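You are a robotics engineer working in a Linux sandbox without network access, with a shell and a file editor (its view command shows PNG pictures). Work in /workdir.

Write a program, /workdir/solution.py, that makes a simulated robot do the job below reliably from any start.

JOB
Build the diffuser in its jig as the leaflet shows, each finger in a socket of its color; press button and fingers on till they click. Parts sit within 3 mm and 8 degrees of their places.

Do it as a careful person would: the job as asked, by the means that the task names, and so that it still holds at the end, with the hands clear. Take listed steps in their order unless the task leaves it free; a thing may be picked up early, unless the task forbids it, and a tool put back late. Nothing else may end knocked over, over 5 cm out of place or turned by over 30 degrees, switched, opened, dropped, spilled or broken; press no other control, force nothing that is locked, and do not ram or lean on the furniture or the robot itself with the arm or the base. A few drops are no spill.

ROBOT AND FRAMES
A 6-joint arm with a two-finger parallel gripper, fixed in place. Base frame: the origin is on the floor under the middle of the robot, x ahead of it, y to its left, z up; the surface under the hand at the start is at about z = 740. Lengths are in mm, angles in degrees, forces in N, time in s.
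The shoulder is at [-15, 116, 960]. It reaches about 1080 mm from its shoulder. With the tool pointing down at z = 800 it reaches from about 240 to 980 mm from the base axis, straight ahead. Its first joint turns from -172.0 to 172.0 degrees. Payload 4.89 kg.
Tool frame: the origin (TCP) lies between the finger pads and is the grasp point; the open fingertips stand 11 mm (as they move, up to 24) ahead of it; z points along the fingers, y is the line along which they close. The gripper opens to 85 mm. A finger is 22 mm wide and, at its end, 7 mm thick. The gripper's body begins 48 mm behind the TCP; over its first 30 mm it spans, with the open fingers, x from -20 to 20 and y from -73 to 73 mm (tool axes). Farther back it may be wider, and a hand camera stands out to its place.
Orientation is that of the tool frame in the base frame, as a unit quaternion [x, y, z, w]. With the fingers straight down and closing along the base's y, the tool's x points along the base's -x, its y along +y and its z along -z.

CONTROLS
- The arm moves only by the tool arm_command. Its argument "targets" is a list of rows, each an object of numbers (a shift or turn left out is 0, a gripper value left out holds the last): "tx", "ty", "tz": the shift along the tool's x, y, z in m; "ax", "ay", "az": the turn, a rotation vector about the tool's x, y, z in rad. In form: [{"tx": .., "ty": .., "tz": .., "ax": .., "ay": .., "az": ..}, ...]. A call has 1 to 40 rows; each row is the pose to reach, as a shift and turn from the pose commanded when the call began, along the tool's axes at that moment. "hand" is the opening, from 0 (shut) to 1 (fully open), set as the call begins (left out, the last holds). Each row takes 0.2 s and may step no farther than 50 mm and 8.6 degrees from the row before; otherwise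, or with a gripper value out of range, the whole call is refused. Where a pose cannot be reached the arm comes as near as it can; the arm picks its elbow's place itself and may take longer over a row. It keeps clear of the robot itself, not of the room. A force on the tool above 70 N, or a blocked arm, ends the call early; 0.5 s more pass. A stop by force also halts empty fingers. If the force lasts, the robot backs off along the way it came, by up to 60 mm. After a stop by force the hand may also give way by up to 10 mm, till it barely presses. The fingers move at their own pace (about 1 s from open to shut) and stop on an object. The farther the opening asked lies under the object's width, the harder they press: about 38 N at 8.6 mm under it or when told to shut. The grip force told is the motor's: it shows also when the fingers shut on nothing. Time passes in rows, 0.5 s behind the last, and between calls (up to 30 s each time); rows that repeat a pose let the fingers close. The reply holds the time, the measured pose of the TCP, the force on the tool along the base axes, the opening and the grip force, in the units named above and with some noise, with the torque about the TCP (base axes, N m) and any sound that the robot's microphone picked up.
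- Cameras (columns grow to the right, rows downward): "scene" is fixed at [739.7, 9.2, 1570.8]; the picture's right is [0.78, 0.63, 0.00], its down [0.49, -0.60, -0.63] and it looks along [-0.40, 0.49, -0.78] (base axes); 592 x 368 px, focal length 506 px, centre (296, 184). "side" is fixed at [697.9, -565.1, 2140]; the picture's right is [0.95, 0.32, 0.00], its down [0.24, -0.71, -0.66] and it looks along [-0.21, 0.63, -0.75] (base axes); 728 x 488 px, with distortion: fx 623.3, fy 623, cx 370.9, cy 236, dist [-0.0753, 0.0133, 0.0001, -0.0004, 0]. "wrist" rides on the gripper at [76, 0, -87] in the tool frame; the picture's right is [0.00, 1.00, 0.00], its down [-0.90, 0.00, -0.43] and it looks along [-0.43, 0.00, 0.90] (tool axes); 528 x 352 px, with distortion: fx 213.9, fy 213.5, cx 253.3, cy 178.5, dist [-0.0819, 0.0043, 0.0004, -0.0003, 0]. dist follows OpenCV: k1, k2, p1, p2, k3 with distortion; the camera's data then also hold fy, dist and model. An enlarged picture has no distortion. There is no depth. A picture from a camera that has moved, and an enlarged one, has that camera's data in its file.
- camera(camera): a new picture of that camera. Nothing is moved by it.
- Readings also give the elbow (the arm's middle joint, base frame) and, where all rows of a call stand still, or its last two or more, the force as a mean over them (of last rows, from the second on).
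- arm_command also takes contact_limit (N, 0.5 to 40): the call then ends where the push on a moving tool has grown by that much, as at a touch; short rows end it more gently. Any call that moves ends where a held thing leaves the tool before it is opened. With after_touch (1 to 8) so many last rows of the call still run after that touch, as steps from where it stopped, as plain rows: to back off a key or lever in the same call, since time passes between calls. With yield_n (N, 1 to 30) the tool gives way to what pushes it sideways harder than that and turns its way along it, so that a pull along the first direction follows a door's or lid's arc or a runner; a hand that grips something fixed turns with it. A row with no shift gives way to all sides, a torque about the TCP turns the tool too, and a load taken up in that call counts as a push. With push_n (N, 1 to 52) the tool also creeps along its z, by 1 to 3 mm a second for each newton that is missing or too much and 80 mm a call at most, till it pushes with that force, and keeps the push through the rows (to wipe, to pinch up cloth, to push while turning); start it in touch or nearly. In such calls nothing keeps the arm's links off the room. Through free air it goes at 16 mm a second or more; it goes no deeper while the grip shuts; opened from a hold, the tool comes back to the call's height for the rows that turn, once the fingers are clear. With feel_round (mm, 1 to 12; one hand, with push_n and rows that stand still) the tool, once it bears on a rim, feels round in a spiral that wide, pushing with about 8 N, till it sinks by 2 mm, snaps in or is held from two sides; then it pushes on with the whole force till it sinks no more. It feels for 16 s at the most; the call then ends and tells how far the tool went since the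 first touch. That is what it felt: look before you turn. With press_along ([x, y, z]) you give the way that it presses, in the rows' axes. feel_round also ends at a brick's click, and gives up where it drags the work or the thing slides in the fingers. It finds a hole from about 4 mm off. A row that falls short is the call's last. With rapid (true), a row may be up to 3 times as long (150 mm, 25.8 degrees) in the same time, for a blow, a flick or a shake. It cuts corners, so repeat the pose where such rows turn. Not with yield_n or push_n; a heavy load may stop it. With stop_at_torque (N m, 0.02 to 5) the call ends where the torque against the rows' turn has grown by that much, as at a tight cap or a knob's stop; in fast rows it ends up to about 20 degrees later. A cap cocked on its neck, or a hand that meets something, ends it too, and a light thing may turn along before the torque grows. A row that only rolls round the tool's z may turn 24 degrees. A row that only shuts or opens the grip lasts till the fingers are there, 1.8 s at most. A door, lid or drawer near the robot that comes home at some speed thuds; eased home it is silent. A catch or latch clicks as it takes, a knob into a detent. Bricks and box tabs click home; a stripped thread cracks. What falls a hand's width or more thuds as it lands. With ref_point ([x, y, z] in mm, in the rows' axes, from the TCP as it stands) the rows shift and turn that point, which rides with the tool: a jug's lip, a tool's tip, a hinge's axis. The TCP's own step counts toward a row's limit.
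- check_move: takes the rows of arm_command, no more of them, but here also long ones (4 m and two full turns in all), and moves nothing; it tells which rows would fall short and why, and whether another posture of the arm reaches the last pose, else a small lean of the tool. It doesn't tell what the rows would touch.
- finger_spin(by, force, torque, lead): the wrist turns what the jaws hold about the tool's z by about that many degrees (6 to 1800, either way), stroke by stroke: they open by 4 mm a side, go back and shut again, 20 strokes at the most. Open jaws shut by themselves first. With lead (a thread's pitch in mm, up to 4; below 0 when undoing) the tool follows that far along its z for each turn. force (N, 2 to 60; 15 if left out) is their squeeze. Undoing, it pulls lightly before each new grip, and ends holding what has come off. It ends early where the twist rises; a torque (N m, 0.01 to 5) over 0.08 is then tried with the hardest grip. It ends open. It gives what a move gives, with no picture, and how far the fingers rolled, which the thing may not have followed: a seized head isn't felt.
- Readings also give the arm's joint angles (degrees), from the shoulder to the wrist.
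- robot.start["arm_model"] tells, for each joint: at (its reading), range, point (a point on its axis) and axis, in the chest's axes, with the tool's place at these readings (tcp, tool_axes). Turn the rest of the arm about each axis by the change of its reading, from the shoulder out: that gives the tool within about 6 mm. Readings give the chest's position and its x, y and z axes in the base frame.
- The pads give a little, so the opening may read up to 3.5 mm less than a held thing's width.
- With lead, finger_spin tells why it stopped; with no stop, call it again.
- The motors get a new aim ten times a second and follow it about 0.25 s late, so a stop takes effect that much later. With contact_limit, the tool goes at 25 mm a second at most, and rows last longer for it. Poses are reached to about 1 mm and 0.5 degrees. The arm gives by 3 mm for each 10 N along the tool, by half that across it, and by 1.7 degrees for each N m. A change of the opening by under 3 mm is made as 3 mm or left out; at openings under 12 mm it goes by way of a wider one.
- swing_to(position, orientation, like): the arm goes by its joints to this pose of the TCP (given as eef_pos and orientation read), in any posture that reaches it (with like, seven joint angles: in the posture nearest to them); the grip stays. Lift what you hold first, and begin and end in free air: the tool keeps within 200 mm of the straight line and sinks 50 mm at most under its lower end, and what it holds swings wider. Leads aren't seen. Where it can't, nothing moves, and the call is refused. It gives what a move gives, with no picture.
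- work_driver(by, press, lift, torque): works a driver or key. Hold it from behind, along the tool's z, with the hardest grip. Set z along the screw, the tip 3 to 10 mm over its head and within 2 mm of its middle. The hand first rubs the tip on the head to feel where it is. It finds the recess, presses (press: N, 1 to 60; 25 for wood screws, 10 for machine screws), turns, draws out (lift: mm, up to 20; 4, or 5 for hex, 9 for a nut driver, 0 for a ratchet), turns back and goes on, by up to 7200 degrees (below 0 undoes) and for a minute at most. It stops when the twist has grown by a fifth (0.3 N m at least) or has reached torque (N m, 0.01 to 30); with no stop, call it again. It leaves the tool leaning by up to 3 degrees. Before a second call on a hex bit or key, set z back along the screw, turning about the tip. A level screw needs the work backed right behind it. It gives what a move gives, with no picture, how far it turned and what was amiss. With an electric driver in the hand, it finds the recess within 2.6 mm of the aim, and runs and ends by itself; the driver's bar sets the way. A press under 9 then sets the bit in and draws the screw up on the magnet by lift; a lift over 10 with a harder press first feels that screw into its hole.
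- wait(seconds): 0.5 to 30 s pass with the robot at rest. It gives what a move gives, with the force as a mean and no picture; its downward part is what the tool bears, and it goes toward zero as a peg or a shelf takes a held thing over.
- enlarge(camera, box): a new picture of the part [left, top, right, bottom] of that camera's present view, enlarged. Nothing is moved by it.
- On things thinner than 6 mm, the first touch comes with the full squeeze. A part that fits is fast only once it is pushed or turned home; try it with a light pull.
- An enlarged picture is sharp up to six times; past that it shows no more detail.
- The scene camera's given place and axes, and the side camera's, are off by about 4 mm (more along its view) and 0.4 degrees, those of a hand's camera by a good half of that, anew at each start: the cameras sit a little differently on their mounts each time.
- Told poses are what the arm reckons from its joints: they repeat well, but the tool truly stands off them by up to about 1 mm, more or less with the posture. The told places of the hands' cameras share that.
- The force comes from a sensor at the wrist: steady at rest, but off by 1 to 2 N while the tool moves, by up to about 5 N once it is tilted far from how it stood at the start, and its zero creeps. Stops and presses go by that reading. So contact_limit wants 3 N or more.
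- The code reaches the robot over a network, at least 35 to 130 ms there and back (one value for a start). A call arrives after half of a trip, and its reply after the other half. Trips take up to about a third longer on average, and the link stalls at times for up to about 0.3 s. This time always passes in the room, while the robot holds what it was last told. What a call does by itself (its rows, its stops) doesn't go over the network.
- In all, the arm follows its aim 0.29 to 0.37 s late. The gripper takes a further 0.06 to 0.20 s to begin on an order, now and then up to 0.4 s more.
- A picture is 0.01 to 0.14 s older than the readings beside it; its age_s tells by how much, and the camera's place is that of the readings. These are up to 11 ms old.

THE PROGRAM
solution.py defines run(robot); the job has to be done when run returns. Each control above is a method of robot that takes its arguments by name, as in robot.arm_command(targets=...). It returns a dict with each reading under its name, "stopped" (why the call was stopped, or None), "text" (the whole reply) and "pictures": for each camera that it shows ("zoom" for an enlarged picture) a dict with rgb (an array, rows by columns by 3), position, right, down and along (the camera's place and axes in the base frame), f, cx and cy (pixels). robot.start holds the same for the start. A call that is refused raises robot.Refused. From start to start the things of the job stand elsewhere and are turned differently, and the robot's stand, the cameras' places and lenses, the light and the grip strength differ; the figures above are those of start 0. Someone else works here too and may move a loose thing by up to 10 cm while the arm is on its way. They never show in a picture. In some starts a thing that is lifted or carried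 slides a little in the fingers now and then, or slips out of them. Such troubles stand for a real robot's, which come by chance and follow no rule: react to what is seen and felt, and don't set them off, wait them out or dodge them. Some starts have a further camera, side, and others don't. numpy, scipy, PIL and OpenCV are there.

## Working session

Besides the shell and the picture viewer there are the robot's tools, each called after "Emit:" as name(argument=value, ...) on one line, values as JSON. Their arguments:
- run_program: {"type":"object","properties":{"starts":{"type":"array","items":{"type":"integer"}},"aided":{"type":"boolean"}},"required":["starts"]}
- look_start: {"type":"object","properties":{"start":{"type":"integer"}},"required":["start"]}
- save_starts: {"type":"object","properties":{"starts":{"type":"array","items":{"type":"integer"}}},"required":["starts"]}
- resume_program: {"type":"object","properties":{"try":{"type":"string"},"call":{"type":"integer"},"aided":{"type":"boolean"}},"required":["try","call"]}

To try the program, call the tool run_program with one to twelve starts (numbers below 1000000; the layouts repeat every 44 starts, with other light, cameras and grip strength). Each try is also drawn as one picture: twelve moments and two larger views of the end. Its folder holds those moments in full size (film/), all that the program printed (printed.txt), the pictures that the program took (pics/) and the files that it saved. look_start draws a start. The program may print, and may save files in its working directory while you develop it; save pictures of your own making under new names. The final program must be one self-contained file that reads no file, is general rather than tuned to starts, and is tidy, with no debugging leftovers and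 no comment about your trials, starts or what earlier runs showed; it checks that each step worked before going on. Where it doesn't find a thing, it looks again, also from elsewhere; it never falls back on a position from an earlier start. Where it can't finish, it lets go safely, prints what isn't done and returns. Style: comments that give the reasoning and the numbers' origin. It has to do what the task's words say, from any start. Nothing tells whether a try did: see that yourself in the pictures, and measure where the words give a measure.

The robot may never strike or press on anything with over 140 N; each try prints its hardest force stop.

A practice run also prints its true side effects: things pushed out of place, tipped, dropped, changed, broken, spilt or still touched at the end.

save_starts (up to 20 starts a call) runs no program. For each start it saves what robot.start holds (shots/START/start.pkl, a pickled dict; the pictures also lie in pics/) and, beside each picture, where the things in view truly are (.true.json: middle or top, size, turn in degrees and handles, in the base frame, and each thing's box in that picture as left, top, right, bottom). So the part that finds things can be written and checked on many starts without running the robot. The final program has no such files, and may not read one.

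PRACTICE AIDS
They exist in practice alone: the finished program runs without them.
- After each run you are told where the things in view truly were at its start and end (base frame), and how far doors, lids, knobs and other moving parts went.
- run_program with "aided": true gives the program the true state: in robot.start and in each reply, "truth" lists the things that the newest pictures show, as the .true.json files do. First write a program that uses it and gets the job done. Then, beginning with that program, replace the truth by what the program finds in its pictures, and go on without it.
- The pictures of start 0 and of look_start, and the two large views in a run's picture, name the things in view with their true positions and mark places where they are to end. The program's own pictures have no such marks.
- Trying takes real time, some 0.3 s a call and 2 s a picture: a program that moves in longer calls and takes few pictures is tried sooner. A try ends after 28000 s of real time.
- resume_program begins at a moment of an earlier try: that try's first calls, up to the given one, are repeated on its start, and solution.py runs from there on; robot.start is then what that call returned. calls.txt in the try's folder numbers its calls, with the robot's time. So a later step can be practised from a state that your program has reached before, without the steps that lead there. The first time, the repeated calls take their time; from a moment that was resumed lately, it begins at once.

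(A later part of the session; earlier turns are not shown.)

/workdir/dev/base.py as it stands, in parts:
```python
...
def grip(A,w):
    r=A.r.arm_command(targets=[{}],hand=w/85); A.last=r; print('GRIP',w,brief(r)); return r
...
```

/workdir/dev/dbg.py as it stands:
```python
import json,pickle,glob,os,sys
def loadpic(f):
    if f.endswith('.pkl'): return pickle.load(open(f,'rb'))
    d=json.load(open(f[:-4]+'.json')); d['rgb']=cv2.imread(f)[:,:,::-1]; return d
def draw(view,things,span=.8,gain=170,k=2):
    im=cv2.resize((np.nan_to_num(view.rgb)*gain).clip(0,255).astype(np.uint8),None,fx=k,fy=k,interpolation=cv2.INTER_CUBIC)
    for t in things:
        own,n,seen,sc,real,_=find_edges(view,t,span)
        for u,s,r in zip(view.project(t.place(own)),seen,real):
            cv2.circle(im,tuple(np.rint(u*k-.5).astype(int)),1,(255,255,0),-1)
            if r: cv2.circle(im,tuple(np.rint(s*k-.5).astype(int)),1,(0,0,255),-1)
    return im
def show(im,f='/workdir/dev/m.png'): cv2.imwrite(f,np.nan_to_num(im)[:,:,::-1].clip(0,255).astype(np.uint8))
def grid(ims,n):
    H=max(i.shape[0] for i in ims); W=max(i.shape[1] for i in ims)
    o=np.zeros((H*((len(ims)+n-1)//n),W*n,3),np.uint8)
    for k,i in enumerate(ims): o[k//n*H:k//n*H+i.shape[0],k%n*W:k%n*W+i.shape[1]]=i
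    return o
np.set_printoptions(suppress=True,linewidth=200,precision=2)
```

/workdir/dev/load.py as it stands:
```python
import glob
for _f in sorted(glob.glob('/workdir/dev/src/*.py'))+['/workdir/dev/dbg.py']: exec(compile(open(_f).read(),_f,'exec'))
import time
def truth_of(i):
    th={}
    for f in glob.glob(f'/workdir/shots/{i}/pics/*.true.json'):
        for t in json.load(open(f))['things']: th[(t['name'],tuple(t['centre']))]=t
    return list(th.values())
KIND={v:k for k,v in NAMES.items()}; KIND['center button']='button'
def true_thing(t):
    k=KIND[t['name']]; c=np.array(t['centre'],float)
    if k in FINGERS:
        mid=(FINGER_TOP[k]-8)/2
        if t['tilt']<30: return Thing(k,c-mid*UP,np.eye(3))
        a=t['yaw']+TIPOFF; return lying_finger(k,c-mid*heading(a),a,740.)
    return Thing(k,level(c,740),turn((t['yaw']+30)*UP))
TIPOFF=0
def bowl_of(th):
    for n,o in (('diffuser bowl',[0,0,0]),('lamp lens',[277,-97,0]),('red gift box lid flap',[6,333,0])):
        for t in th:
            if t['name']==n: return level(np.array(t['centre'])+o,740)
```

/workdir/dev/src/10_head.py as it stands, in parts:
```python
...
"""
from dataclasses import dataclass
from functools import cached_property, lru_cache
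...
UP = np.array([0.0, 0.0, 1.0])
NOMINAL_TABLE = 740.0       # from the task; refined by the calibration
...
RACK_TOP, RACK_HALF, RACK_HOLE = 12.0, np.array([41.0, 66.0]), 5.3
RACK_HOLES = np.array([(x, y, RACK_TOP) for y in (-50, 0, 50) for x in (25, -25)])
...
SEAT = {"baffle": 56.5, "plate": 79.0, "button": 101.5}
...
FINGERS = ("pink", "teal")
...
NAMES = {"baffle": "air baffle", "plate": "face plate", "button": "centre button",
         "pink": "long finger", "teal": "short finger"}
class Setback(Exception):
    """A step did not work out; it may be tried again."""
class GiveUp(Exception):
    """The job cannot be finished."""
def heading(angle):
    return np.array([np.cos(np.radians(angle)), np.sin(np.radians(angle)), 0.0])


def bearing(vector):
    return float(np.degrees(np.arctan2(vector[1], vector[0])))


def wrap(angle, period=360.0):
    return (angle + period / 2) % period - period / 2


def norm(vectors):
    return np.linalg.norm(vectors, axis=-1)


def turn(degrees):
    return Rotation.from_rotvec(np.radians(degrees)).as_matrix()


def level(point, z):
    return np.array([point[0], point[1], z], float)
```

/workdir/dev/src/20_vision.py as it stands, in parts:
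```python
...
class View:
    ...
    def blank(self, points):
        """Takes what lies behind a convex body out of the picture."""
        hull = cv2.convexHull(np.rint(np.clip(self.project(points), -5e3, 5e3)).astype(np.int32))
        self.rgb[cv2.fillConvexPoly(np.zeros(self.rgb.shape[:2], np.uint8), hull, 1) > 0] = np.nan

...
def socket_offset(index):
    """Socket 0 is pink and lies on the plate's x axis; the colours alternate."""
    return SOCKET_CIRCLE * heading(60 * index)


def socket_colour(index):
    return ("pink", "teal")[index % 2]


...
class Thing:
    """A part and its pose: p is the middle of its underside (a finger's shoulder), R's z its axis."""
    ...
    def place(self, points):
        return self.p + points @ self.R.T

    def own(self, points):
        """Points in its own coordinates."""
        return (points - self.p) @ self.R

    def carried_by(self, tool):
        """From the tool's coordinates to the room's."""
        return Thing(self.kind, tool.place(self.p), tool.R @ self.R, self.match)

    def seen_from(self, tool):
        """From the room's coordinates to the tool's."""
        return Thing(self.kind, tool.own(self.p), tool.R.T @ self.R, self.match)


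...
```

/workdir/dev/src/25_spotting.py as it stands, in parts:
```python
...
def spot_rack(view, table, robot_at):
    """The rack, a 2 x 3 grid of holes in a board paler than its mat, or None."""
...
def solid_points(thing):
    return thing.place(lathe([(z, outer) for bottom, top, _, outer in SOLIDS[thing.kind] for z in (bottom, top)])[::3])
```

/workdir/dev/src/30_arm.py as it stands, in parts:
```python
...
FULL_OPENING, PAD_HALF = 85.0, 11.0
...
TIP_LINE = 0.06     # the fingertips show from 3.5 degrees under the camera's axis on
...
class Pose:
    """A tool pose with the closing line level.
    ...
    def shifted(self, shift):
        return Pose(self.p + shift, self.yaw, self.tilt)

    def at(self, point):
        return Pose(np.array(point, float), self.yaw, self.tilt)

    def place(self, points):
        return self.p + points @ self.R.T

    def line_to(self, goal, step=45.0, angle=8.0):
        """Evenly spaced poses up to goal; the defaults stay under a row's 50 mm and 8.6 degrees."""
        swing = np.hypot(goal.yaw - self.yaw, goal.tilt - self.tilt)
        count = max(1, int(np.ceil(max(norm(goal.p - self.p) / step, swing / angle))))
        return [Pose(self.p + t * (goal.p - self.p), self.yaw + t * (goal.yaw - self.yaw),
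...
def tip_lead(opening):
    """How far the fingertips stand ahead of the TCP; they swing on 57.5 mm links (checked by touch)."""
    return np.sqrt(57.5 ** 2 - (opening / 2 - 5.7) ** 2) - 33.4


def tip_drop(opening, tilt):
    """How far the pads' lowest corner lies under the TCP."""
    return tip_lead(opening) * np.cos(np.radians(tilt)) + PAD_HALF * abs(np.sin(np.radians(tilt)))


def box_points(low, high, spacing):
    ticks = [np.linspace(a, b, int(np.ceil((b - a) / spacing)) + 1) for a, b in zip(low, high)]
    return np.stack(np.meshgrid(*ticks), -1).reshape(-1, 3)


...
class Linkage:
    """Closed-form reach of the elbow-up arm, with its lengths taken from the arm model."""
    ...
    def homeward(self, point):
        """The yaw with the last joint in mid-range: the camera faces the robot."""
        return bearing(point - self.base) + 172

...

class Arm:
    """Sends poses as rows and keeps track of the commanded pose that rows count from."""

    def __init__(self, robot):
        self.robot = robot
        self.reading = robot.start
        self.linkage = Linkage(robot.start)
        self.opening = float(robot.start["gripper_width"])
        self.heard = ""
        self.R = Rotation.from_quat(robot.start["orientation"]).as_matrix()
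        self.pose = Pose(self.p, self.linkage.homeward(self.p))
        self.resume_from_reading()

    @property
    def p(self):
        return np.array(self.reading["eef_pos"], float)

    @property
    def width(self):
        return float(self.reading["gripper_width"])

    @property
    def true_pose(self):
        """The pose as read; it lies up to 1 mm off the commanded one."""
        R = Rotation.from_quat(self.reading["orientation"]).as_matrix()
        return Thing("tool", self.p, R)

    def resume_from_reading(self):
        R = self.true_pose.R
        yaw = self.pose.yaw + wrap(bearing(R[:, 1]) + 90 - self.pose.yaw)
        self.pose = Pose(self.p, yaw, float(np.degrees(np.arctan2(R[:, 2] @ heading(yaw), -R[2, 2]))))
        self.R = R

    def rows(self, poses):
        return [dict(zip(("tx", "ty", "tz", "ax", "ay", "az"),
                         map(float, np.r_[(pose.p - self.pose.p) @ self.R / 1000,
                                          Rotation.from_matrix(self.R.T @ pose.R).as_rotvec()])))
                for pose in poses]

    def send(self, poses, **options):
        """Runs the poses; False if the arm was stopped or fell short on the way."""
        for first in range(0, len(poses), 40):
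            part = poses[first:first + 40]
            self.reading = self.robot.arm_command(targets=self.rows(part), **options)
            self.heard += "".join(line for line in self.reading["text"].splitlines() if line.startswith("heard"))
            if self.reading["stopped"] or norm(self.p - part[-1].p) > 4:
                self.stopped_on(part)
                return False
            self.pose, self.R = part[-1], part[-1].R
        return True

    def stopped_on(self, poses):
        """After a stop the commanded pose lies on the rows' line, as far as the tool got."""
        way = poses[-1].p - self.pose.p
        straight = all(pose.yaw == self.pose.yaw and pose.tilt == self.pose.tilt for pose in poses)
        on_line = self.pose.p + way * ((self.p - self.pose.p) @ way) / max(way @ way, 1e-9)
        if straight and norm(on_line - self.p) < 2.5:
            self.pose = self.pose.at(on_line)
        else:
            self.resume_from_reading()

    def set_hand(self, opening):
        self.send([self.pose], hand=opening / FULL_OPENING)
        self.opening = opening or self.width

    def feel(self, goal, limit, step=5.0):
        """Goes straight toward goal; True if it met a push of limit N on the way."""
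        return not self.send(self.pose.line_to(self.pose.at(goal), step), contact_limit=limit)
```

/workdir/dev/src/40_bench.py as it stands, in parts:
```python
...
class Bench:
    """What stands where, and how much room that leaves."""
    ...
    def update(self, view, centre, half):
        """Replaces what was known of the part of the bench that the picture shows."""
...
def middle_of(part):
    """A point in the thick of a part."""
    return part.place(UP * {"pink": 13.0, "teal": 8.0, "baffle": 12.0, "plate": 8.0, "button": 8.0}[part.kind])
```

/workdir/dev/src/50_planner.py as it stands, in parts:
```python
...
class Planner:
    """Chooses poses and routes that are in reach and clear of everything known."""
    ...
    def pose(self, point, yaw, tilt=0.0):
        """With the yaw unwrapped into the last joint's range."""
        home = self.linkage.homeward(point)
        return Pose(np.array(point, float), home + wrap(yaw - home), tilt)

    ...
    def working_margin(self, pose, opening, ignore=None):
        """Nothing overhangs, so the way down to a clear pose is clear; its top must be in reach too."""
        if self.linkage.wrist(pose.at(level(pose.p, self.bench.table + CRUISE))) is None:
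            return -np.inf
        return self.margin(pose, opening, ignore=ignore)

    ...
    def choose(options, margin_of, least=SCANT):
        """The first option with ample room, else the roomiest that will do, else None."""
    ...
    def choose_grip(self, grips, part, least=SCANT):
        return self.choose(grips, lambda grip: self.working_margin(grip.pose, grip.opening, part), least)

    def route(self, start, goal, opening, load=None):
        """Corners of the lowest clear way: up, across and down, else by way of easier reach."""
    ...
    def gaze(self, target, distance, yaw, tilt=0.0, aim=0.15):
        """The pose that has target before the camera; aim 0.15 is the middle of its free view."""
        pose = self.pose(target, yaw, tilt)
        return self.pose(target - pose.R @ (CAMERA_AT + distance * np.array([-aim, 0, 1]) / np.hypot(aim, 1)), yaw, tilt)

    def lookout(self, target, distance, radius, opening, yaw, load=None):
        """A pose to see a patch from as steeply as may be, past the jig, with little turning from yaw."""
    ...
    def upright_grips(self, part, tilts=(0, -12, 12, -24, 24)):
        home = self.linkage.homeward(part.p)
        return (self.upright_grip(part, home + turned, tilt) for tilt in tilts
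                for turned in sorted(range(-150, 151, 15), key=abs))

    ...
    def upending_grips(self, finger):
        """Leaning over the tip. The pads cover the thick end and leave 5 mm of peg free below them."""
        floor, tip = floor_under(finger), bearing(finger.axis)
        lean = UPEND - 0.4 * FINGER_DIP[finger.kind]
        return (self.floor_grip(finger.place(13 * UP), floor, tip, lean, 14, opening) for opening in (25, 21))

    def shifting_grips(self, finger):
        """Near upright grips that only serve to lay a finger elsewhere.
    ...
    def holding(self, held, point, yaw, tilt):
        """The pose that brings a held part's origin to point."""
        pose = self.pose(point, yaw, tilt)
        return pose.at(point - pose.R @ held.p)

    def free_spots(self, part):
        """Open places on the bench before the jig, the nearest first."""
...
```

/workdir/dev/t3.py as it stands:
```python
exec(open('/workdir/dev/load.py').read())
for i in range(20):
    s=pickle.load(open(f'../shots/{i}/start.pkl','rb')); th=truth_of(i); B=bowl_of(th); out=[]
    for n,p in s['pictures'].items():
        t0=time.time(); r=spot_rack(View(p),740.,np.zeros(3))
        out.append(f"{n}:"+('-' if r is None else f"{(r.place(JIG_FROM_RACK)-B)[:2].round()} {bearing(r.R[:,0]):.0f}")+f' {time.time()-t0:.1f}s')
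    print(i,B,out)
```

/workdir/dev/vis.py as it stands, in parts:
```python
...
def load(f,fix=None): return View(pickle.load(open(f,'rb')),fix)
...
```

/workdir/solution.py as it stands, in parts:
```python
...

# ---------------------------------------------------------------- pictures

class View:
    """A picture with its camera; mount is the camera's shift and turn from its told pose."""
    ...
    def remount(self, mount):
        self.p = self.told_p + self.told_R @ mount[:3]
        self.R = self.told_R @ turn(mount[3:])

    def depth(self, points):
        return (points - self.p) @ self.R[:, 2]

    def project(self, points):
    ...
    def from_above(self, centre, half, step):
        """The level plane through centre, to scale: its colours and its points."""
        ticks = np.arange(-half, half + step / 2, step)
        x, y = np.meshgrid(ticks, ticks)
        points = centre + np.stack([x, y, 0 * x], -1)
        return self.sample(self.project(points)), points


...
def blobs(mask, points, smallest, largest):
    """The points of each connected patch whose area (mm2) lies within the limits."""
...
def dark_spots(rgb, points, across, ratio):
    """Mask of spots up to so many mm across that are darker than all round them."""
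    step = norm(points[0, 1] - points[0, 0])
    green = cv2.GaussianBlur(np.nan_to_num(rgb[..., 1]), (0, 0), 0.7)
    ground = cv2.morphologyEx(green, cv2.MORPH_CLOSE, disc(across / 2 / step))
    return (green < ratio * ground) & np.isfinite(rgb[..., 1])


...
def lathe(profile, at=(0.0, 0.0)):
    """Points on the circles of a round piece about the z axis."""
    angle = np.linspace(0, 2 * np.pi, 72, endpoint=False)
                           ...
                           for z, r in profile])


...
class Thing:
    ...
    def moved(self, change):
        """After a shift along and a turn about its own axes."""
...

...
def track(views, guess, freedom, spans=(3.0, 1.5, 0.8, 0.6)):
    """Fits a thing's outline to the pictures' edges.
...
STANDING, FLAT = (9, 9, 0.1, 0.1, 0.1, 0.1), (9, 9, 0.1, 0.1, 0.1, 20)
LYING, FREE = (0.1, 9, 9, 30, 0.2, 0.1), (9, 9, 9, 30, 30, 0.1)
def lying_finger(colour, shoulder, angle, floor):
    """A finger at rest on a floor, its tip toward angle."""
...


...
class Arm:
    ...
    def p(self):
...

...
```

```bash
cd /workdir/dev; sed -i 's/B=bowl_of(th); out/B=bowl_of(th); B=np.zeros(3) if B is None else B; out/' t3.py; python3 t3.py; python3 - <<'E'
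exec(open('/workdir/dev/load.py').read())
print([ (t['centre'],t['yaw']) for t in truth_of(7) if 'finger' in t['name']])
E
```

```text
0 [456. 555. 740.] ['scene:[ 1. -7.] -45 0.1s', 'wrist:[2. 3.] -45 0.1s', 'side:[ 1. -5.] -45 0.1s']
1 [526. 555. 740.] ['scene:[5. 8.] -45 0.1s', 'wrist:[-3.  3.] -45 0.1s', 'side:- 0.1s']
2 [456. 696. 740.] ['scene:[-10.  -1.] -45 0.1s', 'wrist:[-4. -1.] -45 0.1s', 'side:[1. 1.] -45 0.1s']
3 [456. 555. 740.] ['scene:[  6. -13.] -45 0.1s', 'wrist:[1. 3.] -45 0.1s', 'side:[1. 5.] -45 0.1s']
4 [0. 0. 0.] ['scene:[522. 630.] -46 0.1s', 'wrist:[525. 626.] -45 0.1s', 'side:[530. 626.] -45 0.1s']
5 [421. 661. 740.] ['scene:[0. 3.] -45 0.1s', 'wrist:[-5.  1.] -45 0.1s', 'side:- 0.1s']
6 [385. 626. 740.] ['scene:[-4. -6.] -45 0.1s', 'wrist:[-2.  3.] -45 0.1s', 'side:[2. 4.] -45 0.1s']
7 [491. 590. 740.] ['scene:[-1.  9.] -45 0.1s', 'wrist:[ 5. -1.] -45 0.1s', 'side:[0. 7.] -45 0.1s']
8 [0. 0. 0.] ['scene:[545. 559.] -45 0.1s', 'wrist:[522. 554.] -45 0.1s', 'side:[530. 555.] -45 0.1s']
9 [0. 0. 0.] ['scene:[466. 697.] -45 0.1s', 'wrist:[452. 701.] -45 0.1s', 'side:[457. 702.] -45 0.1s']
10 [456. 626. 740.] ['scene:[11.  3.] -45 0.1s', 'wrist:[-2.  3.] -45 0.1s', 'side:[ 6. -2.] -45 0.1s']
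11 [421. 732. 740.] ['scene:[ -2. -12.] -45 0.1s', 'wrist:[4. 2.] -45 0.1s', 'side:[4. 2.] -45 0.1s']
12 [491. 661. 740.] ['scene:[-14.  -2.] -45 0.1s', 'wrist:[1. 0.] -45 0.1s', 'side:[-3.  9.] -45 0.1s']
13 [0. 0. 0.] ['scene:[568. 592.] -45 0.1s', 'wrist:[560. 593.] -45 0.1s', 'side:[557. 593.] -45 0.1s']
14 [456. 696. 740.] ['scene:[-1.  4.] -45 0.1s', 'wrist:[-4. -4.] -45 0.1s', 'side:[-4.  1.] -45 0.1s']
15 [385. 626. 740.] ['scene:[-2. -3.] -45 0.1s', 'wrist:[-4. -2.] -45 0.1s', 'side:[-2. -1.] -45 0.1s']
16 [0. 0. 0.] ['scene:[492. 600.] -45 0.1s', 'wrist:[493. 589.] -45 0.1s', 'side:- 0.1s']
17 [456. 626. 740.] ['scene:[ 9. -5.] -45 0.1s', 'wrist:[-2. -1.] -45 0.1s', 'side:[ 1. -3.] -45 0.1s']
18 [456. 555. 740.] ['scene:[11.  5.] -45 0.1s', 'wrist:[1. 0.] -45 0.1s', 'side:[ 4. -7.] -45 0.1s']
19 [385. 555. 740.] ['scene:[ 4. -3.] -45 0.1s', 'wrist:- 0.1s', 'side:[ 1. -2.] -45 0.1s']
[([528.0, 358.0, 747.0], -13.0), ([573.0, 689.0, 747.0], 59.0), ([670.0, 547.0, 747.0], -180.0), ([324.0, 539.0, 747.0], 135.0), ([466.0, 478.0, 747.0], 105.0), ([415.0, 540.0, 747.0], 151.0)]
```

```bash
cd /workdir/dev; cat >> load.py <<'E'
def scene(i,rng=None):
    s=pickle.load(open(f'/workdir/shots/{i}/start.pkl','rb')); th=truth_of(i); B=bowl_of(th)
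    if B is None: B=level({4:(526,626),8:(526,555),9:(456,696),13:(562,590),16:(491,590)}[i],740)
    R=turn(-45*UP); b=Bench(Thing('rack',B-R@JIG_FROM_RACK,R))
    for t in th:
        if t['name'] in KIND:
            t=dict(t)
            if rng is not None: t['yaw']=rng.uniform(0,360)
            b.loose.append(true_thing(t))
    return s,b,Planner(Linkage(s),b)
def build(b,n):
    b.built=[Thing(k,b.bowl.p+SEAT[k]*UP,turn(225*UP)) for k in ('baffle','plate','button')]
    b.built+=[Thing(socket_colour(k),b.built[1].place(socket_offset(k)+8*UP),np.eye(3)) for k in (0,2,4,1,3,5)[:n]]
E
cat > t4.py <<'E'
exec(open('/workdir/dev/load.py').read())
import collections
rng=np.random.default_rng(0); C=collections.Counter()
for i in range(20):
    s,b,P=scene(i); out=[]
    for k in ('baffle','plate','button'):
        for part in [p for p in b.loose if p.kind==k]:
            g=P.choose_grip(P.upright_grips(part),part)
            out.append((k,None if g is None else (round(g.pose.yaw-P.linkage.homeward(part.p)),g.pose.tilt,round(P.working_margin(g.pose,g.opening,part)))))
    print(i,len(b.loose),round(norm((b.bowl.p-P.linkage.base)[:2])),out)
    for rep in range(4):
        s,b,P=scene(i,rng); b.loose=[p for p in b.loose if p.kind in FINGERS]; build(b,5)
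        for f in b.loose:
            if f.upright: C['standing']+=1; continue
            g=P.choose_grip(P.upending_grips(f),f,5)
            if g: C['direct']+=1; continue
            t0=time.time(); g=P.choose_grip(P.shifting_grips(f),f)
            if g is None: C['none']+=1; print('   none',b.station.own(middle_of(f)).round(),round(wrap(bearing(f.axis)+45)),round(norm((f.p-P.linkage.base)[:2])),round(time.time()-t0,1))
            else: C['end' if g.width>20 else 'askew' if g.opening>25 else 'side', g.pose.tilt]+=1
print(C)
E
time python3 t4.py
```

```text
0 9 682 [('baffle', (0, 0, 19)), ('plate', (0, 0, 23)), ('button', (0, 0, 16))]
   none [ 18. 129.   7.] -22 813 0.3
1 9 725 [('baffle', (0, 0, 19)), ('plate', (0, 0, 23)), ('button', (0, 0, 16))]
2 9 801 [('baffle', (0, 0, 19)), ('plate', (0, 0, 14)), ('button', (-45, -12, 9))]
   none [-51. 130.   7.] -42 947 0.1
   none [-51. 130.   7.] 5 941 0.1
   none [-51. 130.   7.] 20 939 0.1
3 9 682 [('baffle', (0, 0, 19)), ('plate', (0, 0, 17)), ('button', (0, 0, 16))]
   none [ 159. -125.    7.] -42 554 0.4
   none [ 159. -125.    7.] -24 552 0.4
   none [ 159. -125.    7.] -101 558 0.3
4 9 780 [('baffle', (-30, 0, 17)), ('plate', (0, 0, 23)), ('button', (0, 0, 16))]
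5 9 753 [('baffle', (0, 0, 19)), ('plate', (0, 0, 17)), ('button', (45, 0, 12))]
   none [-30. 112.   7.] -173 868 0.3
6 9 705 [('baffle', (0, 0, 19)), ('plate', (0, 0, 23)), ('button', (0, 0, 10))]
7 9 731 [('baffle', (0, 0, 17)), ('plate', (0, 0, 23)), ('button', (0, 0, 16))]
   none [-13. 128.   7.] 1 861 0.3
   none [-11. 128.   7.] -165 861 0.3
   none [-13. 128.   7.] -19 865 0.3
8 9 725 [('baffle', (0, 0, 19)), ('plate', (0, 0, 23)), ('button', (0, 0, 16))]
9 9 801 [('baffle', (0, 0, 19)), ('plate', (0, 0, 23)), ('button', (0, 0, 16))]
10 9 741 [('baffle', (0, 0, 19)), ('plate', (0, 0, 23)), ('button', (0, 0, 16))]
   none [103. 135.   7.] 25 855 0.3
11 9 816 [('baffle', (0, 0, 19)), ('plate', (0, 0, 14)), ('button', (0, 0, 8))]
   none [-13. 106.   7.] 47 917 0.1
   none [-13. 106.   7.] 38 918 0.1
   none [-13. 106.   7.] 127 913 0.1
   none [-12. 106.   7.] -166 920 0.1
12 9 789 [('baffle', (45, 0, 8)), ('plate', (0, 0, 19)), ('button', (30, 0, 8))]
13 9 775 [('baffle', (0, 0, 19)), ('plate', (0, 0, 23)), ('button', (0, 0, 16))]
   none [ 95. -40.   7.] 69 725 0.3
   none [ 95. -39.   7.] -119 741 0.3
14 9 801 [('baffle', (0, 0, 19)), ('plate', (0, 0, 17)), ('button', (0, 0, 7))]
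15 9 705 [('baffle', (0, 0, 18)), ('plate', (0, 0, 23)), ('button', (-15, 0, 8))]
16 9 731 [('baffle', (0, 0, 19)), ('plate', (0, 0, 23)), ('button', (0, 0, 16))]
17 9 741 [('baffle', (0, 0, 19)), ('plate', (0, 0, 23)), ('button', (15, 0, 9))]
   none [-16. 110.   7.] 14 851 0.3
18 9 682 [('baffle', (0, 0, 19)), ('plate', (0, 0, 23)), ('button', (0, 0, 12))]
   none [ 95. -49.   7.] -107 636 0.3
19 9 643 [('baffle', (30, 0, 12)), ('plate', (0, 0, 23)), ('button', (0, 0, 7))]
   none [ 94. -43.   7.] -131 592 0.3
   none [ 94. -45.   7.] 117 569 0.3
Counter({'direct': 211, ('side', 0): 146, 'none': 22, ('side', -15): 20, ('askew', -15): 14, ('askew', 0): 14, ('end', 0): 13, ('end', -15): 11, ('side', 15): 7, ('askew', -30): 7, ('side', -30): 5, 'standing': 4, ('askew', 15): 3, ('end', -30): 2, ('askew', 30): 1})
real	0m21.844s
user	0m21.955s
sys	0m0.092s
```

```bash
cd /workdir/dev; python3 - <<'E'
p='/workdir/dev/src/30_arm.py'; s=open(p).read()
s=s.replace('''        return self.p + points @ self.R.T

    def line_to''','''        return self.p + points @ self.R.T

    def own(self, points):
        return (points - self.p) @ self.R

    def line_to''')
i=s.index('class Arm:')
s=s[:i]+'''class Arm:
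    """Sends poses as rows and keeps track of the commanded pose that rows count from."""

    def __init__(self, robot):
        self.robot = robot
        self.reading = robot.start
        self.linkage = Linkage(robot.start)
        self.opening = self.width
        self.clicked = False
        self.pose = Pose(self.p, self.linkage.homeward(self.p))
        self.resume_from_reading()

    @property
    def p(self):
        return np.array(self.reading["eef_pos"], float)

    @property
    def width(self):
        return float(self.reading["gripper_width"])

    @property
    def force(self):
        return np.array(self.reading["contact_force"], float)

    @property
    def tool(self):
        """The pose as read; it lies up to 1 mm off the commanded one."""
        return Thing("tool", self.p, Rotation.from_quat(self.reading["orientation"]).as_matrix())

    def resume_from_reading(self):
        self.R = self.tool.R
        yaw = self.pose.yaw + wrap(bearing(self.R[:, 1]) + 90 - self.pose.yaw)
        self.pose = Pose(self.p, yaw, float(np.degrees(np.arctan2(self.R[:, 2] @ heading(yaw), -self.R[2, 2]))))

    def rows(self, poses):
        return [dict(zip(("tx", "ty", "tz", "ax", "ay", "az"),
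                         map(float, np.r_[(pose.p - self.pose.p) @ self.R / 1000,
                                          Rotation.from_matrix(self.R.T @ pose.R).as_rotvec()])))
                for pose in poses]

    def send(self, poses, **options):
        """Runs the poses; False if the arm was stopped or fell short on the way."""
        for first in range(0, len(poses), 40):
            part = poses[first:first + 40]
            self.reading = self.robot.arm_command(targets=self.rows(part), **options)
            heard = [line for line in self.reading["text"].splitlines() if line.startswith("heard")]
            self.clicked |= any("snap" in line or "click" in line for line in heard)
            # A load bends the arm off its aim; without one, such a gap means that it fell short.
            short = norm(self.p - part[-1].p) > 3.5 and norm(self.force) < 6 and first + 40 >= len(poses)
            if self.reading["stopped"] or short or "out of reach" in self.reading["text"]:
                self.stopped_on(part)
                return False
            self.pose, self.R = part[-1], part[-1].R
        return True

    def stopped_on(self, poses):
        """After a touch the commanded pose lies on the rows' line, else it is the measured one."""
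        way = poses[-1].p - self.pose.p
        if "lies on" in self.reading["text"] and norm(way) > 0:
            self.pose = self.pose.shifted(way * ((self.p - self.pose.p) @ way) / (way @ way))
        else:
            self.resume_from_reading()

    def set_hand(self, opening):
        """Opens to so many mm, or shuts with 0. The call lasts till the fingers are there."""
        if opening == 0 or abs(opening - self.width) > 1:
            self.send([self.pose], hand=opening / FULL_OPENING)
        self.opening = self.width

    def slide(self, point, step=12.0):
        """A short straight move that ends at rest."""
        goal = self.pose.at(point)
        return self.send(self.pose.line_to(goal, step) + [goal])

    def feel(self, point, limit, step=5.0):
        """Goes straight toward point; True if it met a push of limit N on the way."""
        return not self.send(self.pose.line_to(self.pose.at(point), step), contact_limit=limit)

    def centre_on(self, point):
        """Takes out the sideways part of the arm's standing error, as far as joint friction lets it."""
        for _ in range(3):
            error = level(point - self.p, 0)
            if norm(error) < 0.55:
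                break
            self.slide(self.pose.p + 0.8 * error)
'''
open(p,'w').write(s)
E
cat > src/60_eyes.py <<'E'


# ---------------------------------------------------------- the hand's camera

CREAM = np.array([1.12, 1.08, 1.0])     # the rack's colour against the bench's white


class Eyes:
    """Takes pictures with the hand's camera, corrected for its mount and colour cast."""

    def __init__(self, robot, arm):
        self.robot, self.arm = robot, arm
        self.mount, self.white = np.zeros(6), np.full(3, 170.0)
        self.lens = View(robot.start["pictures"]["wrist"])      # kept in tool coordinates
        self.lens.p, self.lens.R = arm.tool.own(self.lens.p), arm.tool.R.T @ self.lens.R

    def whole(self):
        return View(self.robot.camera(camera="wrist")["pictures"]["wrist"], self.mount, self.white)

    def zoom(self, points, lowest_row=np.inf):
        """An enlargement round the points; past six times it would show no more."""
        pixels = self.lens.project(self.arm.tool.own(points))
        pixels = np.clip(pixels, 0, np.minimum(self.lens.size, (np.inf, lowest_row)))
        low, high = pixels.min(0), pixels.max(0)
        half = self.lens.size / 2 * np.clip(((high - low + 8) / self.lens.size).max(), 1 / 6, 1)
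        middle = np.clip((low + high) / 2, half, self.lens.size - half)
        box = np.rint(np.r_[middle - half, middle + half]).astype(int).tolist()
        return View(self.robot.enlarge(camera="wrist", box=box)["pictures"]["zoom"], self.mount, self.white)

    def patch(self, centre, radius):
        """A picture of the bench round a point."""
        return self.zoom(centre + lathe([(0, radius)]), self.lens.centre[1] + TIP_LINE * self.lens.focal[1])

    def close_up(self, *things):
        """A picture of things, with the hand's own fingers blanked out."""
        points = np.concatenate([solid_points(thing) for thing in things])
        view = self.zoom(np.concatenate([points + shift for shift in 5 * np.r_[np.eye(3), -np.eye(3)]]))
        gap, tip = self.arm.width / 2 - 0.8, tip_lead(self.arm.width) + 0.8
        for low, high in (((-12, gap, tip - 40), (12, gap + 17, tip)), ((-20, gap + 2, -60), (20, gap + 34, tip - 40))):
            for side in (1, -1):
                view.blank(self.arm.tool.place(box_points(low, high, 99) * [1, side, 1]))
        return view

    def balance(self, view, rack):
        board = view.from_above(rack.p + RACK_TOP * UP, 30, 2.0)[0]
        self.white = self.white * np.nanmedian(board, axis=(0, 1)) / CREAM

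    @staticmethod
    def sight_holes(view, rack):
        """The numbers of the rack's open holes in a picture, and their pixels."""
        rgb, points = view.from_above(rack.p + RACK_TOP * UP, 80, 0.5)
        spots = [patch.mean(0) for patch in blobs(dark_spots(rgb, points, 20, 0.75), points, 55, 130)]
        holes, sighted = rack.place(RACK_HOLES), {}
        for spot in spots:
            number = int(norm(holes - spot).argmin())
            hole = track([view], Thing("hole", spot, np.eye(3)), STANDING, (1.5, 0.8, 0.6))
            if norm(holes[number] - spot) < 15 and hole.match > 0.8:
                sighted[number] = view.project(hole.p)
        return sighted

    def calibrate(self, sightings, rack):
        """Solves for the mount and the rack's pose so that all pictures agree on the holes."""
        def errors(values):
            holes = rack.moved(np.r_[values[6:9], 0, 0, values[9]]).place(RACK_HOLES)
            misses = []
            for view, sighted in sightings:
                view.remount(values[:6])
                misses += [(view.project(holes[k]) - pixel) * view.depth(holes[k]) / view.focal
                           for k, pixel in sighted.items()]
            # Holes are found to 0.2 mm; the task gives the mount as off by about 2.5 mm and 0.25 degrees.
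            return np.r_[np.ravel(misses) / 0.2, values / [2.5, 2.5, 4, 0.25, 0.25, 0.25, 30, 30, 10, 10]]

        fit = least_squares(errors, np.r_[self.mount, np.zeros(4)], loss="soft_l1", f_scale=2.0)
        self.mount = fit.x[:6]
        return rack.moved(np.r_[fit.x[6:9], 0, 0, fit.x[9]]), 0.2 * np.sqrt(np.mean(fit.fun[:-10] ** 2))
E
cat > src/70_worker.py <<'E'


# ------------------------------------------------ moving, looking, handling

# How far a held part's pose may have changed, along and about its own axes. The pads
# fix y; it can slide and pivot between them.
IN_HAND = (1.5, 0.3, 3.0, 0.3, 4.0, 0.1)
HOVER = 14.0        # free height under pads or part before a careful descent
TOUCH = 5.0         # N; the moving force reading is off by up to 2


class Worker:
    """The basic skills. Each raises Setback where it did not work."""

    def __init__(self, robot):
        self.robot = robot
        self.arm = Arm(robot)
        self.eyes = Eyes(robot, self.arm)
        self.bench = self.planner = None
        self.held = None        # the part in the hand, in tool coordinates
        self.grip = None        # how it was taken
        self.mirages = []       # things that looked like parts only from afar

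    # -- moving

    def travel(self, goal):
        if goal is None:
            raise Setback("no pose with enough room")
        corners = self.planner.route(self.arm.pose, goal, self.arm.opening, self.held)
        if corners is None:
            raise Setback("no clear way there")
        poses, last = [], self.arm.pose
        for corner in corners:
            if norm(corner.p - last.p) + abs(corner.yaw - last.yaw) + abs(corner.tilt - last.tilt) > 0.5:
                # The arm lags by 0.3 s, so it waits at each corner rather than cut it.
                poses += last.line_to(corner, 35 if self.held else 45) + [corner] * 2
                last = corner
        arrived = self.arm.send(poses + [goal])
        self.check_grip()
        if not arrived:
            raise Setback("the arm did not get where it was sent")

    def check_grip(self):
        if self.held and self.arm.width < self.arm.opening - 4:
            lost, self.held = self.held.carried_by(self.arm.tool), None
            lost.p[2] = self.bench.table
            self.bench.loose.append(lost)       # where to look first
            raise Setback(f"the {NAMES[lost.kind]} slipped out of the hand")

    # -- looking

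    def find_station(self):
        """Finds the rack in the first pictures, or else by a look round from above."""
        views = [View(self.robot.start["pictures"][name], white=self.eyes.white)
                 for name in ("wrist", "scene", "side") if name in self.robot.start["pictures"]]
        for view in itertools.chain(views, self.look_round()):
            rack = spot_rack(view, NOMINAL_TABLE, self.arm.linkage.base)
            if rack and self.calibrate(rack):
                return
        raise GiveUp("the station was not found")

    def look_round(self):
        base = self.arm.linkage.base
        first = bearing(self.arm.p - base)
        self.arm.slide(level(self.arm.p, NOMINAL_TABLE + 340), 45)
        for turned in (0, 25, 50, 25, 0, -25, -50):
            point = level(base + 560 * heading(first + turned), NOMINAL_TABLE + 340)
            goal = Pose(point, self.arm.linkage.homeward(point))
            self.arm.send(self.arm.pose.line_to(goal) + [goal] * 2)
            yield self.eyes.whole()

    def calibrate(self, rack):
        """Looks at the rack from three sides, near and far, and aslant for the depth."""
        self.bench = Bench(rack)
        self.planner = Planner(self.arm.linkage, self.bench)
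        home, sightings = self.arm.linkage.homeward(rack.p), []
        for turned, tilt, distance in ((0, 0, 300), (90, 0, 300), (90, 0, 185), (90, -25, 220),
                                       (0, -30, 220), (0, 0, 190), (-90, 0, 185), (-90, 0, 300)):
            pose = self.planner.gaze(rack.p + RACK_TOP * UP, distance, home + turned, tilt)
            if not self.planner.route(self.arm.pose, pose, self.arm.opening):
                continue
            self.travel(pose)
            view = self.eyes.patch(rack.p + RACK_TOP * UP, 80 if sightings else 125)
            if not sightings:
                rack = spot_rack(view, rack.p[2], self.arm.linkage.base)
                if rack is None:
                    return False
                self.eyes.balance(view, rack)
            sightings.append((view, self.eyes.sight_holes(view, rack)))
        if sum(len(sighted) >= 3 for _, sighted in sightings) < 5:
            return False
        rack, miss = self.eyes.calibrate(sightings, rack)
        self.bench = self.planner.bench = Bench(rack)
        return miss < 0.6

    def look_at(self, target, distance, radius, yaw=None):
        yaw = self.arm.pose.yaw if yaw is None else yaw
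        self.travel(self.planner.lookout(target, distance, radius, self.arm.opening, yaw, self.held))

    def scan(self, centre, radius):
        """Brings the list of loose parts up to date round a point."""
        self.bench.update(self.eyes.patch(centre, radius), centre, 1.3 * radius)
        self.bench.loose = [part for part in self.bench.loose
                            if all(part.kind != ghost.kind or norm(part.p - ghost.p) > 8 for ghost in self.mirages)]

    def survey(self, places):
        for x, y in places:
            centre = self.bench.station.place(np.array([x, y, 0.0]))
            self.look_at(centre, 340, 20, self.arm.linkage.homeward(centre))
            self.scan(centre, 210)

    def measure(self, part):
        """The exact pose of a loose part from where the hand is, or None if it is no such part."""
        freedom = FLAT if part.kind == "plate" else STANDING if part.upright else LYING
        exact = track([self.eyes.close_up(part)], part, freedom)
        self.bench.loose.remove(part)
        if exact.match < 0.6:
            return None
        self.bench.loose.append(exact)
        return exact

    def locate(self, kind, prefer=None):
        """A fresh, exact pose of a loose part; someone may have moved it since it was last seen."""
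        searches = iter(SEARCHES)
        for _ in range(14):
            known = [part for part in self.bench.loose if part.kind == kind]
            if not known:
                self.mirages.clear()
                self.survey(next(searches, ()))
                continue
            target = level(middle_of(min(known, key=prefer) if prefer else known[0]), self.bench.table)
            self.look_at(target, 250, 50 if kind == "plate" else 24)
            self.scan(target, 130)
            for part in [part for part in self.bench.loose
                         if part.kind == kind and norm((middle_of(part) - target)[:2]) < 25]:
                exact = self.measure(part)
                if exact:
                    return exact
                self.mirages.append(part)
        raise GiveUp(f"no {NAMES[kind]} was found")

    def see_in_hand(self):
        """Measures how the part sits in the fingers now."""
        tool = self.arm.tool
        expected = self.held.carried_by(tool)
        view = self.eyes.close_up(expected)
        freedom = (1.5, 1.5, 3, 4, 4, 4) if expected.kind == "plate" else IN_HAND
        seen = track([view], expected, freedom)
        # A small change is as likely the picture's error as a real one.
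        if seen.match > 0.5 and (norm(seen.p - expected.p) > 1.2 or norm(seen.axis - expected.axis) > 0.05):
            self.held = seen.seen_from(tool)

    # -- handling

    def pick(self, part, grip):
        if grip is None:
            raise Setback(f"there is no room to take the {NAMES[part.kind]}")
        arm = self.arm
        arm.set_hand(grip.opening)
        pad_end = grip.pose.p[2] - tip_drop(grip.width, grip.pose.tilt)
        hover = grip.pose.shifted((solid_points(part)[:, 2].max() + HOVER - pad_end) * UP)
        self.travel(hover)
        there = track([self.eyes.close_up(part)], part, STANDING if part.upright else LYING, (2.0, 1.0, 0.8))
        if there.match < 0.35 or norm(there.p - part.p) > 3:
            raise Setback(f"the {NAMES[part.kind]} is no longer where it was")
        if arm.feel(grip.pose.p, TOUCH) and arm.p[2] > grip.pose.p[2] + 1.5:
            arm.slide(hover.p)
            raise Setback(f"the hand touched something on its way to the {NAMES[part.kind]}")
        arm.centre_on(grip.pose.p)
        arm.set_hand(0)
        if not -3.5 < arm.width - grip.width < 2.5:
            arm.set_hand(grip.opening)
            arm.slide(hover.p)
            raise Setback(f"the fingers did not close on the {NAMES[part.kind]}")
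        self.bench.loose.remove(part)
        self.held, self.grip = between_pads(part.seen_from(arm.tool), grip.width), grip
        arm.slide(hover.p, 8)
        self.check_grip()

    def let_go(self, rise=35.0):
        """Opens just enough to come free and draws straight up. Gives the part as it was left."""
        part, self.held = self.held.carried_by(self.arm.tool), None
        self.arm.set_hand(self.arm.opening + 9)
        self.arm.slide(self.arm.pose.p + rise * UP)
        return part

    def lower(self, pose, above, below):
        """From above pose down to a touch, at most so far below it. Gives the height over pose."""
        self.travel(pose.shifted(above * UP))
        self.arm.feel(pose.p - below * UP, TOUCH - 1)
        self.check_grip()
        return self.arm.p[2] - pose.p[2]

    def set_aside(self):
        """Puts the held part down in the open, as it lay; a finger so that it can be upended."""
        planner, table, tilt = self.planner, self.bench.table, self.grip.pose.tilt
        as_taken = self.held.carried_by(self.grip.pose.at(np.zeros(3)))
        height = -solid_points(as_taken)[:, 2].min()

        def laid(pose):
            part = self.held.carried_by(pose)
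            return part if part.upright else lying_finger(part.kind, part.p, bearing(part.axis), table)

        def margin(pose):
            margins = [planner.working_margin(pose, self.arm.opening + 9)]
            if not as_taken.upright:
                margins.append(planner.working_margin(next(planner.upending_grips(laid(pose))).pose, 25) - 6)
            return min(margins)

        poses = (planner.holding(self.held, level(spot, table + height), self.arm.pose.yaw + turned, tilt)
                 for spot in planner.free_spots(self.held) for turned in sorted(range(-180, 180, 20), key=abs))
        if not as_taken.upright:    # with its tip toward the robot it is easiest to upend
            poses = (pose for pose in poses
                     if abs(wrap(bearing(laid(pose).axis) - self.arm.linkage.homeward(pose.p))) < 50)
        pose = planner.choose(poses, margin)
        if pose is None:
            raise GiveUp("there is no free place on the bench")
        self.lower(pose, 25, 1)
        self.bench.loose.append(laid(pose))
        self.let_go()
        return self.bench.loose[-1]


# Places in the station's frame from which the bench is searched: both sides of the jig,
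# before and behind; then the same in between, and farther out.
SEARCHES = [[(150, -190), (150, 50), (0, 115), (-130, 50), (-110, -190)],
            [(0, -300), (0, -110), (-170, -60), (-80, 120), (80, 120), (280, -40), (280, -280)]]


def between_pads(held, width):
    """A part as the closing pads leave it: centred, and a finger in line with them."""
    axis = held.axis
    if held.kind in FINGERS and width > 20:     # taken by its ends
        return held
    axis = np.array([axis[0], 0, axis[2]]) / np.hypot(axis[0], axis[2])
    side = np.array([0.0, 1.0, 0.0])
    R = held.R if held.kind == "plate" else np.c_[np.cross(side, axis), side, axis]
    return Thing(held.kind, held.p * [1, 0, 1], R)
E
sed -i 's/^from dataclasses import dataclass/import itertools\nfrom dataclasses import dataclass/' src/10_head.py
cat > e3.py <<'E'


import pickle
np.set_printoptions(suppress=True,precision=2,linewidth=200)
def run(robot):
    w=Worker(robot); w.find_station(); b=w.bench
    print('mount',w.eyes.mount,'white',w.eyes.white,'station',b.station.p,bearing(b.station.R[:,0]),'t',w.arm.reading['time'])
    for pl in SEARCHES[0]:
        w.survey([pl]); print(pl,w.arm.pose.yaw,w.arm.pose.tilt,[(p.kind,b.station.own(middle_of(p))[:2].round().tolist()) for p in b.loose])
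    pickle.dump(dict(mount=w.eyes.mount,white=w.eyes.white,rack=(b.rack.p,b.rack.R),loose=[(p.kind,p.p,p.R) for p in b.loose]),open('state.pkl','wb'))
    print('t',w.arm.reading['time'])
E
cat src/*.py e3.py > ../solution.py; python3 -c "exec(open('/workdir/solution.py').read())"
```

```text
(no output)
```

Emit:
run_program(starts=[2,11], aided=true)

```text
start 2: the program ran to its end; ended at 40 s after 26 calls; force stops 0; side effects: none; picture: runs/009_start2/film.png
truly, at the start (base frame, mm): air baffle middle [248.0, 675.0, 752.0], turned 59.0 degrees; face plate middle [371.0, 813.0, 751.0], turned -47.0 degrees; center button middle [580.0, 728.0, 749.0], turned -169.0 degrees; long finger middle [631.0, 687.0, 747.0], turned 65.0 degrees; long finger middle [371.0, 511.0, 747.0], turned -165.0 degrees; long finger middle [306.0, 545.0, 747.0], turned -82.0 degrees; short finger middle [395.0, 412.0, 747.0], turned -139.0 degrees; short finger middle [352.0, 617.0, 747.0], turned -2.0 degrees; short finger middle [512.0, 824.0, 747.0], turned 40.0 degrees; red gift box lid flap middle [450.0, 363.0, 741.0], turned to -0.0 degrees (shut 90.0, open 0.0); red gift box left lid wing middle [432.0, 229.0, 741.0], turned to 0.0 degrees (shut 90.0, open 0.0); red gift box lid middle [510.0, 303.0, 741.0], turned to -0.0 degrees (shut 90.0, open 0.0); red gift box right lid wing middle [584.0, 382.0, 741.0], turned to 0.0 degrees (shut 90.0, open 0.0); red gift box left back ear middle [491.0, 153.0, 741.0], turned to 0.0 degrees (shut 90.0, open 0.0); red gift box back wall middle [574.0, 239.0, 741.0], turned to -0.0 degrees (shut 90.0, open 0.0)
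truly, at the end (base frame, mm): air baffle middle [248.0, 675.0, 752.0], turned 59.0 degrees; face plate middle [371.0, 813.0, 751.0], turned -47.0 degrees; center button middle [580.0, 728.0, 749.0], turned -169.0 degrees; long finger middle [631.0, 687.0, 747.0], turned 65.0 degrees; long finger middle [371.0, 511.0, 747.0], turned -165.0 degrees; long finger middle [306.0, 545.0, 747.0], turned -82.0 degrees; short finger middle [395.0, 412.0, 747.0], turned -139.0 degrees; short finger middle [352.0, 617.0, 747.0], turned -2.0 degrees; short finger middle [512.0, 824.0, 747.0], turned 40.0 degrees; lamp lens middle [179.0, 793.0, 753.0], turned -45.0 degrees; diffuser bowl middle [456.0, 696.0, 796.0], turned -45.0 degrees; medium roller middle [229.0, 844.0, 771.0], turned -45.0 degrees; large roller middle [280.0, 895.0, 771.0], turned -45.0 degrees; small roller middle [186.0, 888.0, 771.0], turned -45.0 degrees; heat dial middle [135.0, 837.0, 748.0], turned -5.0 degrees; small roller middle [91.0, 881.0, 771.0], turned -45.0 degrees
truly, parts that move: red gift box lid flap turns from 90 (shut) to 0 (open) degrees: -0 at the start, -0 to -0 on the way, -0 at the end; red gift box left lid wing turns from 90 (shut) to 0 (open) degrees: 0 at the start, 0 to 0 on the way, 0 at the end; red gift box lid turns from 90 (shut) to 0 (open) degrees: -0 at the start, -0 to -0 on the way, -0 at the end; red gift box right lid wing turns from 90 (shut) to 0 (open) degrees: 0 at the start, 0 to 0 on the way, 0 at the end; red gift box left back ear turns from 90 (shut) to 0 (open) degrees: 0 at the start, 0 to 0 on the way, 0 at the end; red gift box back wall turns from 90 (shut) to 0 (open) degrees: -0 at the start, -0 to -0 on the way, -0 at the end; red gift box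 right back ear turns from 90 (shut) to 0 (open) degrees: 0 at the start, 0 to 0 on the way, 0 at the end
mount [ 0.21  2.15 -2.03 -0.1  -0.34  0.09] white [186.71 183.97 169.56] station [456.11 695.39 740.22] -45.070312771888226 t 23.9
(150, -190) 223.07015727691538 0 [('pink', [73.0, -192.0]), ('pink', [2.0, -212.0]), ('teal', [160.0, -245.0]), ('teal', [-17.0, -131.0])]
(150, 50) 221.28464508137364 0 [('pink', [73.0, -192.0]), ('pink', [2.0, -212.0]), ('teal', [160.0, -245.0]), ('teal', [-17.0, -131.0]), ('pink', [132.0, 117.0]), ('teal', [358.0, -46.0]), ('teal', [370.0, -22.0]), ('teal', [339.0, -26.0]), ('teal', [-50.0, 128.0])]
(0, 115) 230.41280273108947 -10 [('pink', [73.0, -192.0]), ('pink', [2.0, -212.0]), ('teal', [160.0, -245.0]), ('teal', [-17.0, -131.0]), ('teal', [358.0, -46.0]), ('teal', [370.0, -22.0]), ('teal', [339.0, -26.0]), ('plate', [-143.0, 22.0]), ('pink', [133.0, 117.0]), ('teal', [-50.0, 129.0]), ('button', [65.0, 110.0])]
(-130, 50) 239.56460797202766 -10 [('pink', [73.0, -192.0]), ('pink', [2.0, -212.0]), ('teal', [160.0, -245.0]), ('teal', [-17.0, -131.0]), ('teal', [358.0, -46.0]), ('teal', [370.0, -22.0]), ('teal', [339.0, -26.0]), ('pink', [133.0, 117.0]), ('button', [65.0, 110.0]), ('plate', [-142.0, 22.0]), ('teal', [-50.0, 129.0])]
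(-110, -190) 245.94534133947278 0 [('teal', [160.0, -245.0]), ('teal', [358.0, -46.0]), ('teal', [370.0, -22.0]), ('teal', [339.0, -26.0]), ('pink', [133.0, 117.0]), ('button', [65.0, 110.0]), ('plate', [-142.0, 22.0]), ('teal', [-50.0, 129.0]), ('pink', [74.0, -191.0]), ('pink', [2.0, -213.0]), ('teal', [-17.0, -130.0]), ('baffle', [-131.0, -163.0])]
t 39.8

start 11: the program ran to its end; ended at 39 s after 26 calls; force stops 0; side effects: none; picture: runs/009_start11/film.png
truly, at the start (base frame, mm): air baffle middle [170.0, 630.0, 752.0], turned 11.0 degrees; face plate middle [324.0, 840.0, 751.0], turned -41.0 degrees; center button middle [574.0, 557.0, 749.0], turned -122.0 degrees; long finger middle [286.0, 631.0, 747.0], turned -100.0 degrees; long finger middle [338.0, 651.0, 747.0], turned -92.0 degrees; long finger middle [560.0, 692.0, 747.0], turned 163.0 degrees; short finger middle [638.0, 629.0, 747.0], turned 6.0 degrees; short finger middle [487.0, 816.0, 747.0], turned 142.0 degrees; short finger middle [235.0, 740.0, 747.0], turned 21.0 degrees; lamp lens middle [143.0, 828.0, 753.0], turned -45.0 degrees; heat dial middle [99.0, 872.0, 748.0], turned -5.0 degrees; medium roller middle [194.0, 879.0, 771.0], turned -45.0 degrees; small roller middle [56.0, 916.0, 771.0], turned -45.0 degrees; small roller middle [150.0, 923.0, 771.0], turned -45.0 degrees; diffuser bowl middle [421.0, 732.0, 796.0], turned -45.0 degrees; large roller middle [245.0, 930.0, 771.0], turned -45.0 degrees
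truly, at the end (base frame, mm): air baffle middle [170.0, 630.0, 752.0], turned 11.0 degrees; face plate middle [324.0, 840.0, 751.0], turned -41.0 degrees; center button middle [574.0, 557.0, 749.0], turned -122.0 degrees; long finger middle [286.0, 631.0, 747.0], turned -100.0 degrees; long finger middle [338.0, 651.0, 747.0], turned -92.0 degrees; long finger middle [560.0, 692.0, 747.0], turned 163.0 degrees; short finger middle [638.0, 629.0, 747.0], turned 6.0 degrees; short finger middle [487.0, 816.0, 747.0], turned 142.0 degrees; short finger middle [235.0, 740.0, 747.0], turned 21.0 degrees; lamp lens middle [143.0, 828.0, 753.0], turned -45.0 degrees; medium roller middle [194.0, 879.0, 771.0], turned -45.0 degrees; diffuser bowl middle [421.0, 732.0, 796.0], turned -45.0 degrees; large roller middle [245.0, 930.0, 771.0], turned -45.0 degrees; small roller middle [150.0, 923.0, 771.0], turned -45.0 degrees; heat dial middle [99.0, 872.0, 748.0], turned -5.0 degrees; small roller middle [56.0, 916.0, 771.0], turned -45.0 degrees
truly, parts that move: red gift box right lid wing turns from 90 (shut) to 0 (open) degrees: 0 at the start, 0 to 0 on the way, 0 at the end; red gift box lid flap turns from 90 (shut) to 0 (open) degrees: -0 at the start, -0 to -0 on the way, -0 at the end; red gift box right back ear turns from 90 (shut) to 0 (open) degrees: 0 at the start, 0 to 0 on the way, 0 at the end; red gift box lid turns from 90 (shut) to 0 (open) degrees: -0 at the start, -0 to -0 on the way, -0 at the end; red gift box back wall turns from 90 (shut) to 0 (open) degrees: -0 at the start, -0 to -0 on the way, -0 at the end; red gift box left lid wing turns from 90 (shut) to 0 (open) degrees: 0 at the start, 0 to 0 on the way, 0 at the end
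mount [ 0.66 -2.44 -0.68  0.07 -0.12  0.08] white [173.94 185.37 177.29] station [421.   733.01 739.38] -44.89163422662557 t 23.6
(150, -190) 227.93244595379673 0 [('pink', [-25.0, -167.0]), ('pink', [-2.0, -116.0])]
(150, 50) 224.82540343975964 0 [('pink', [-25.0, -167.0]), ('pink', [-2.0, -116.0]), ('pink', [129.0, 71.0]), ('teal', [358.0, -45.0]), ('teal', [334.0, -34.0]), ('teal', [360.0, -23.0]), ('teal', [227.0, 80.0]), ('teal', [-11.0, 106.0]), ('button', [235.0, -15.0])]
(0, 115) 233.50900653908553 -10 [('pink', [-25.0, -167.0]), ('pink', [-2.0, -116.0]), ('teal', [358.0, -45.0]), ('teal', [334.0, -34.0]), ('teal', [360.0, -23.0]), ('button', [235.0, -15.0]), ('plate', [-144.0, 9.0]), ('pink', [130.0, 71.0]), ('teal', [223.0, 80.0]), ('teal', [-10.0, 107.0])]
(-130, 50) 242.53064232685782 -10 [('pink', [-25.0, -167.0]), ('pink', [-2.0, -116.0]), ('teal', [358.0, -45.0]), ('teal', [334.0, -34.0]), ('teal', [360.0, -23.0]), ('button', [235.0, -15.0]), ('pink', [130.0, 71.0]), ('teal', [223.0, 80.0]), ('plate', [-144.0, 9.0]), ('teal', [-12.0, 107.0])]
(-110, -190) 249.58090648910633 0 [('teal', [358.0, -45.0]), ('teal', [334.0, -34.0]), ('teal', [360.0, -23.0]), ('button', [235.0, -15.0]), ('pink', [130.0, 71.0]), ('teal', [223.0, 80.0]), ('plate', [-144.0, 9.0]), ('teal', [-12.0, 107.0]), ('pink', [-25.0, -166.0]), ('pink', [-0.0, -115.0]), ('teal', [-137.0, -125.0]), ('baffle', [-105.0, -249.0])]
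t 38.9
```

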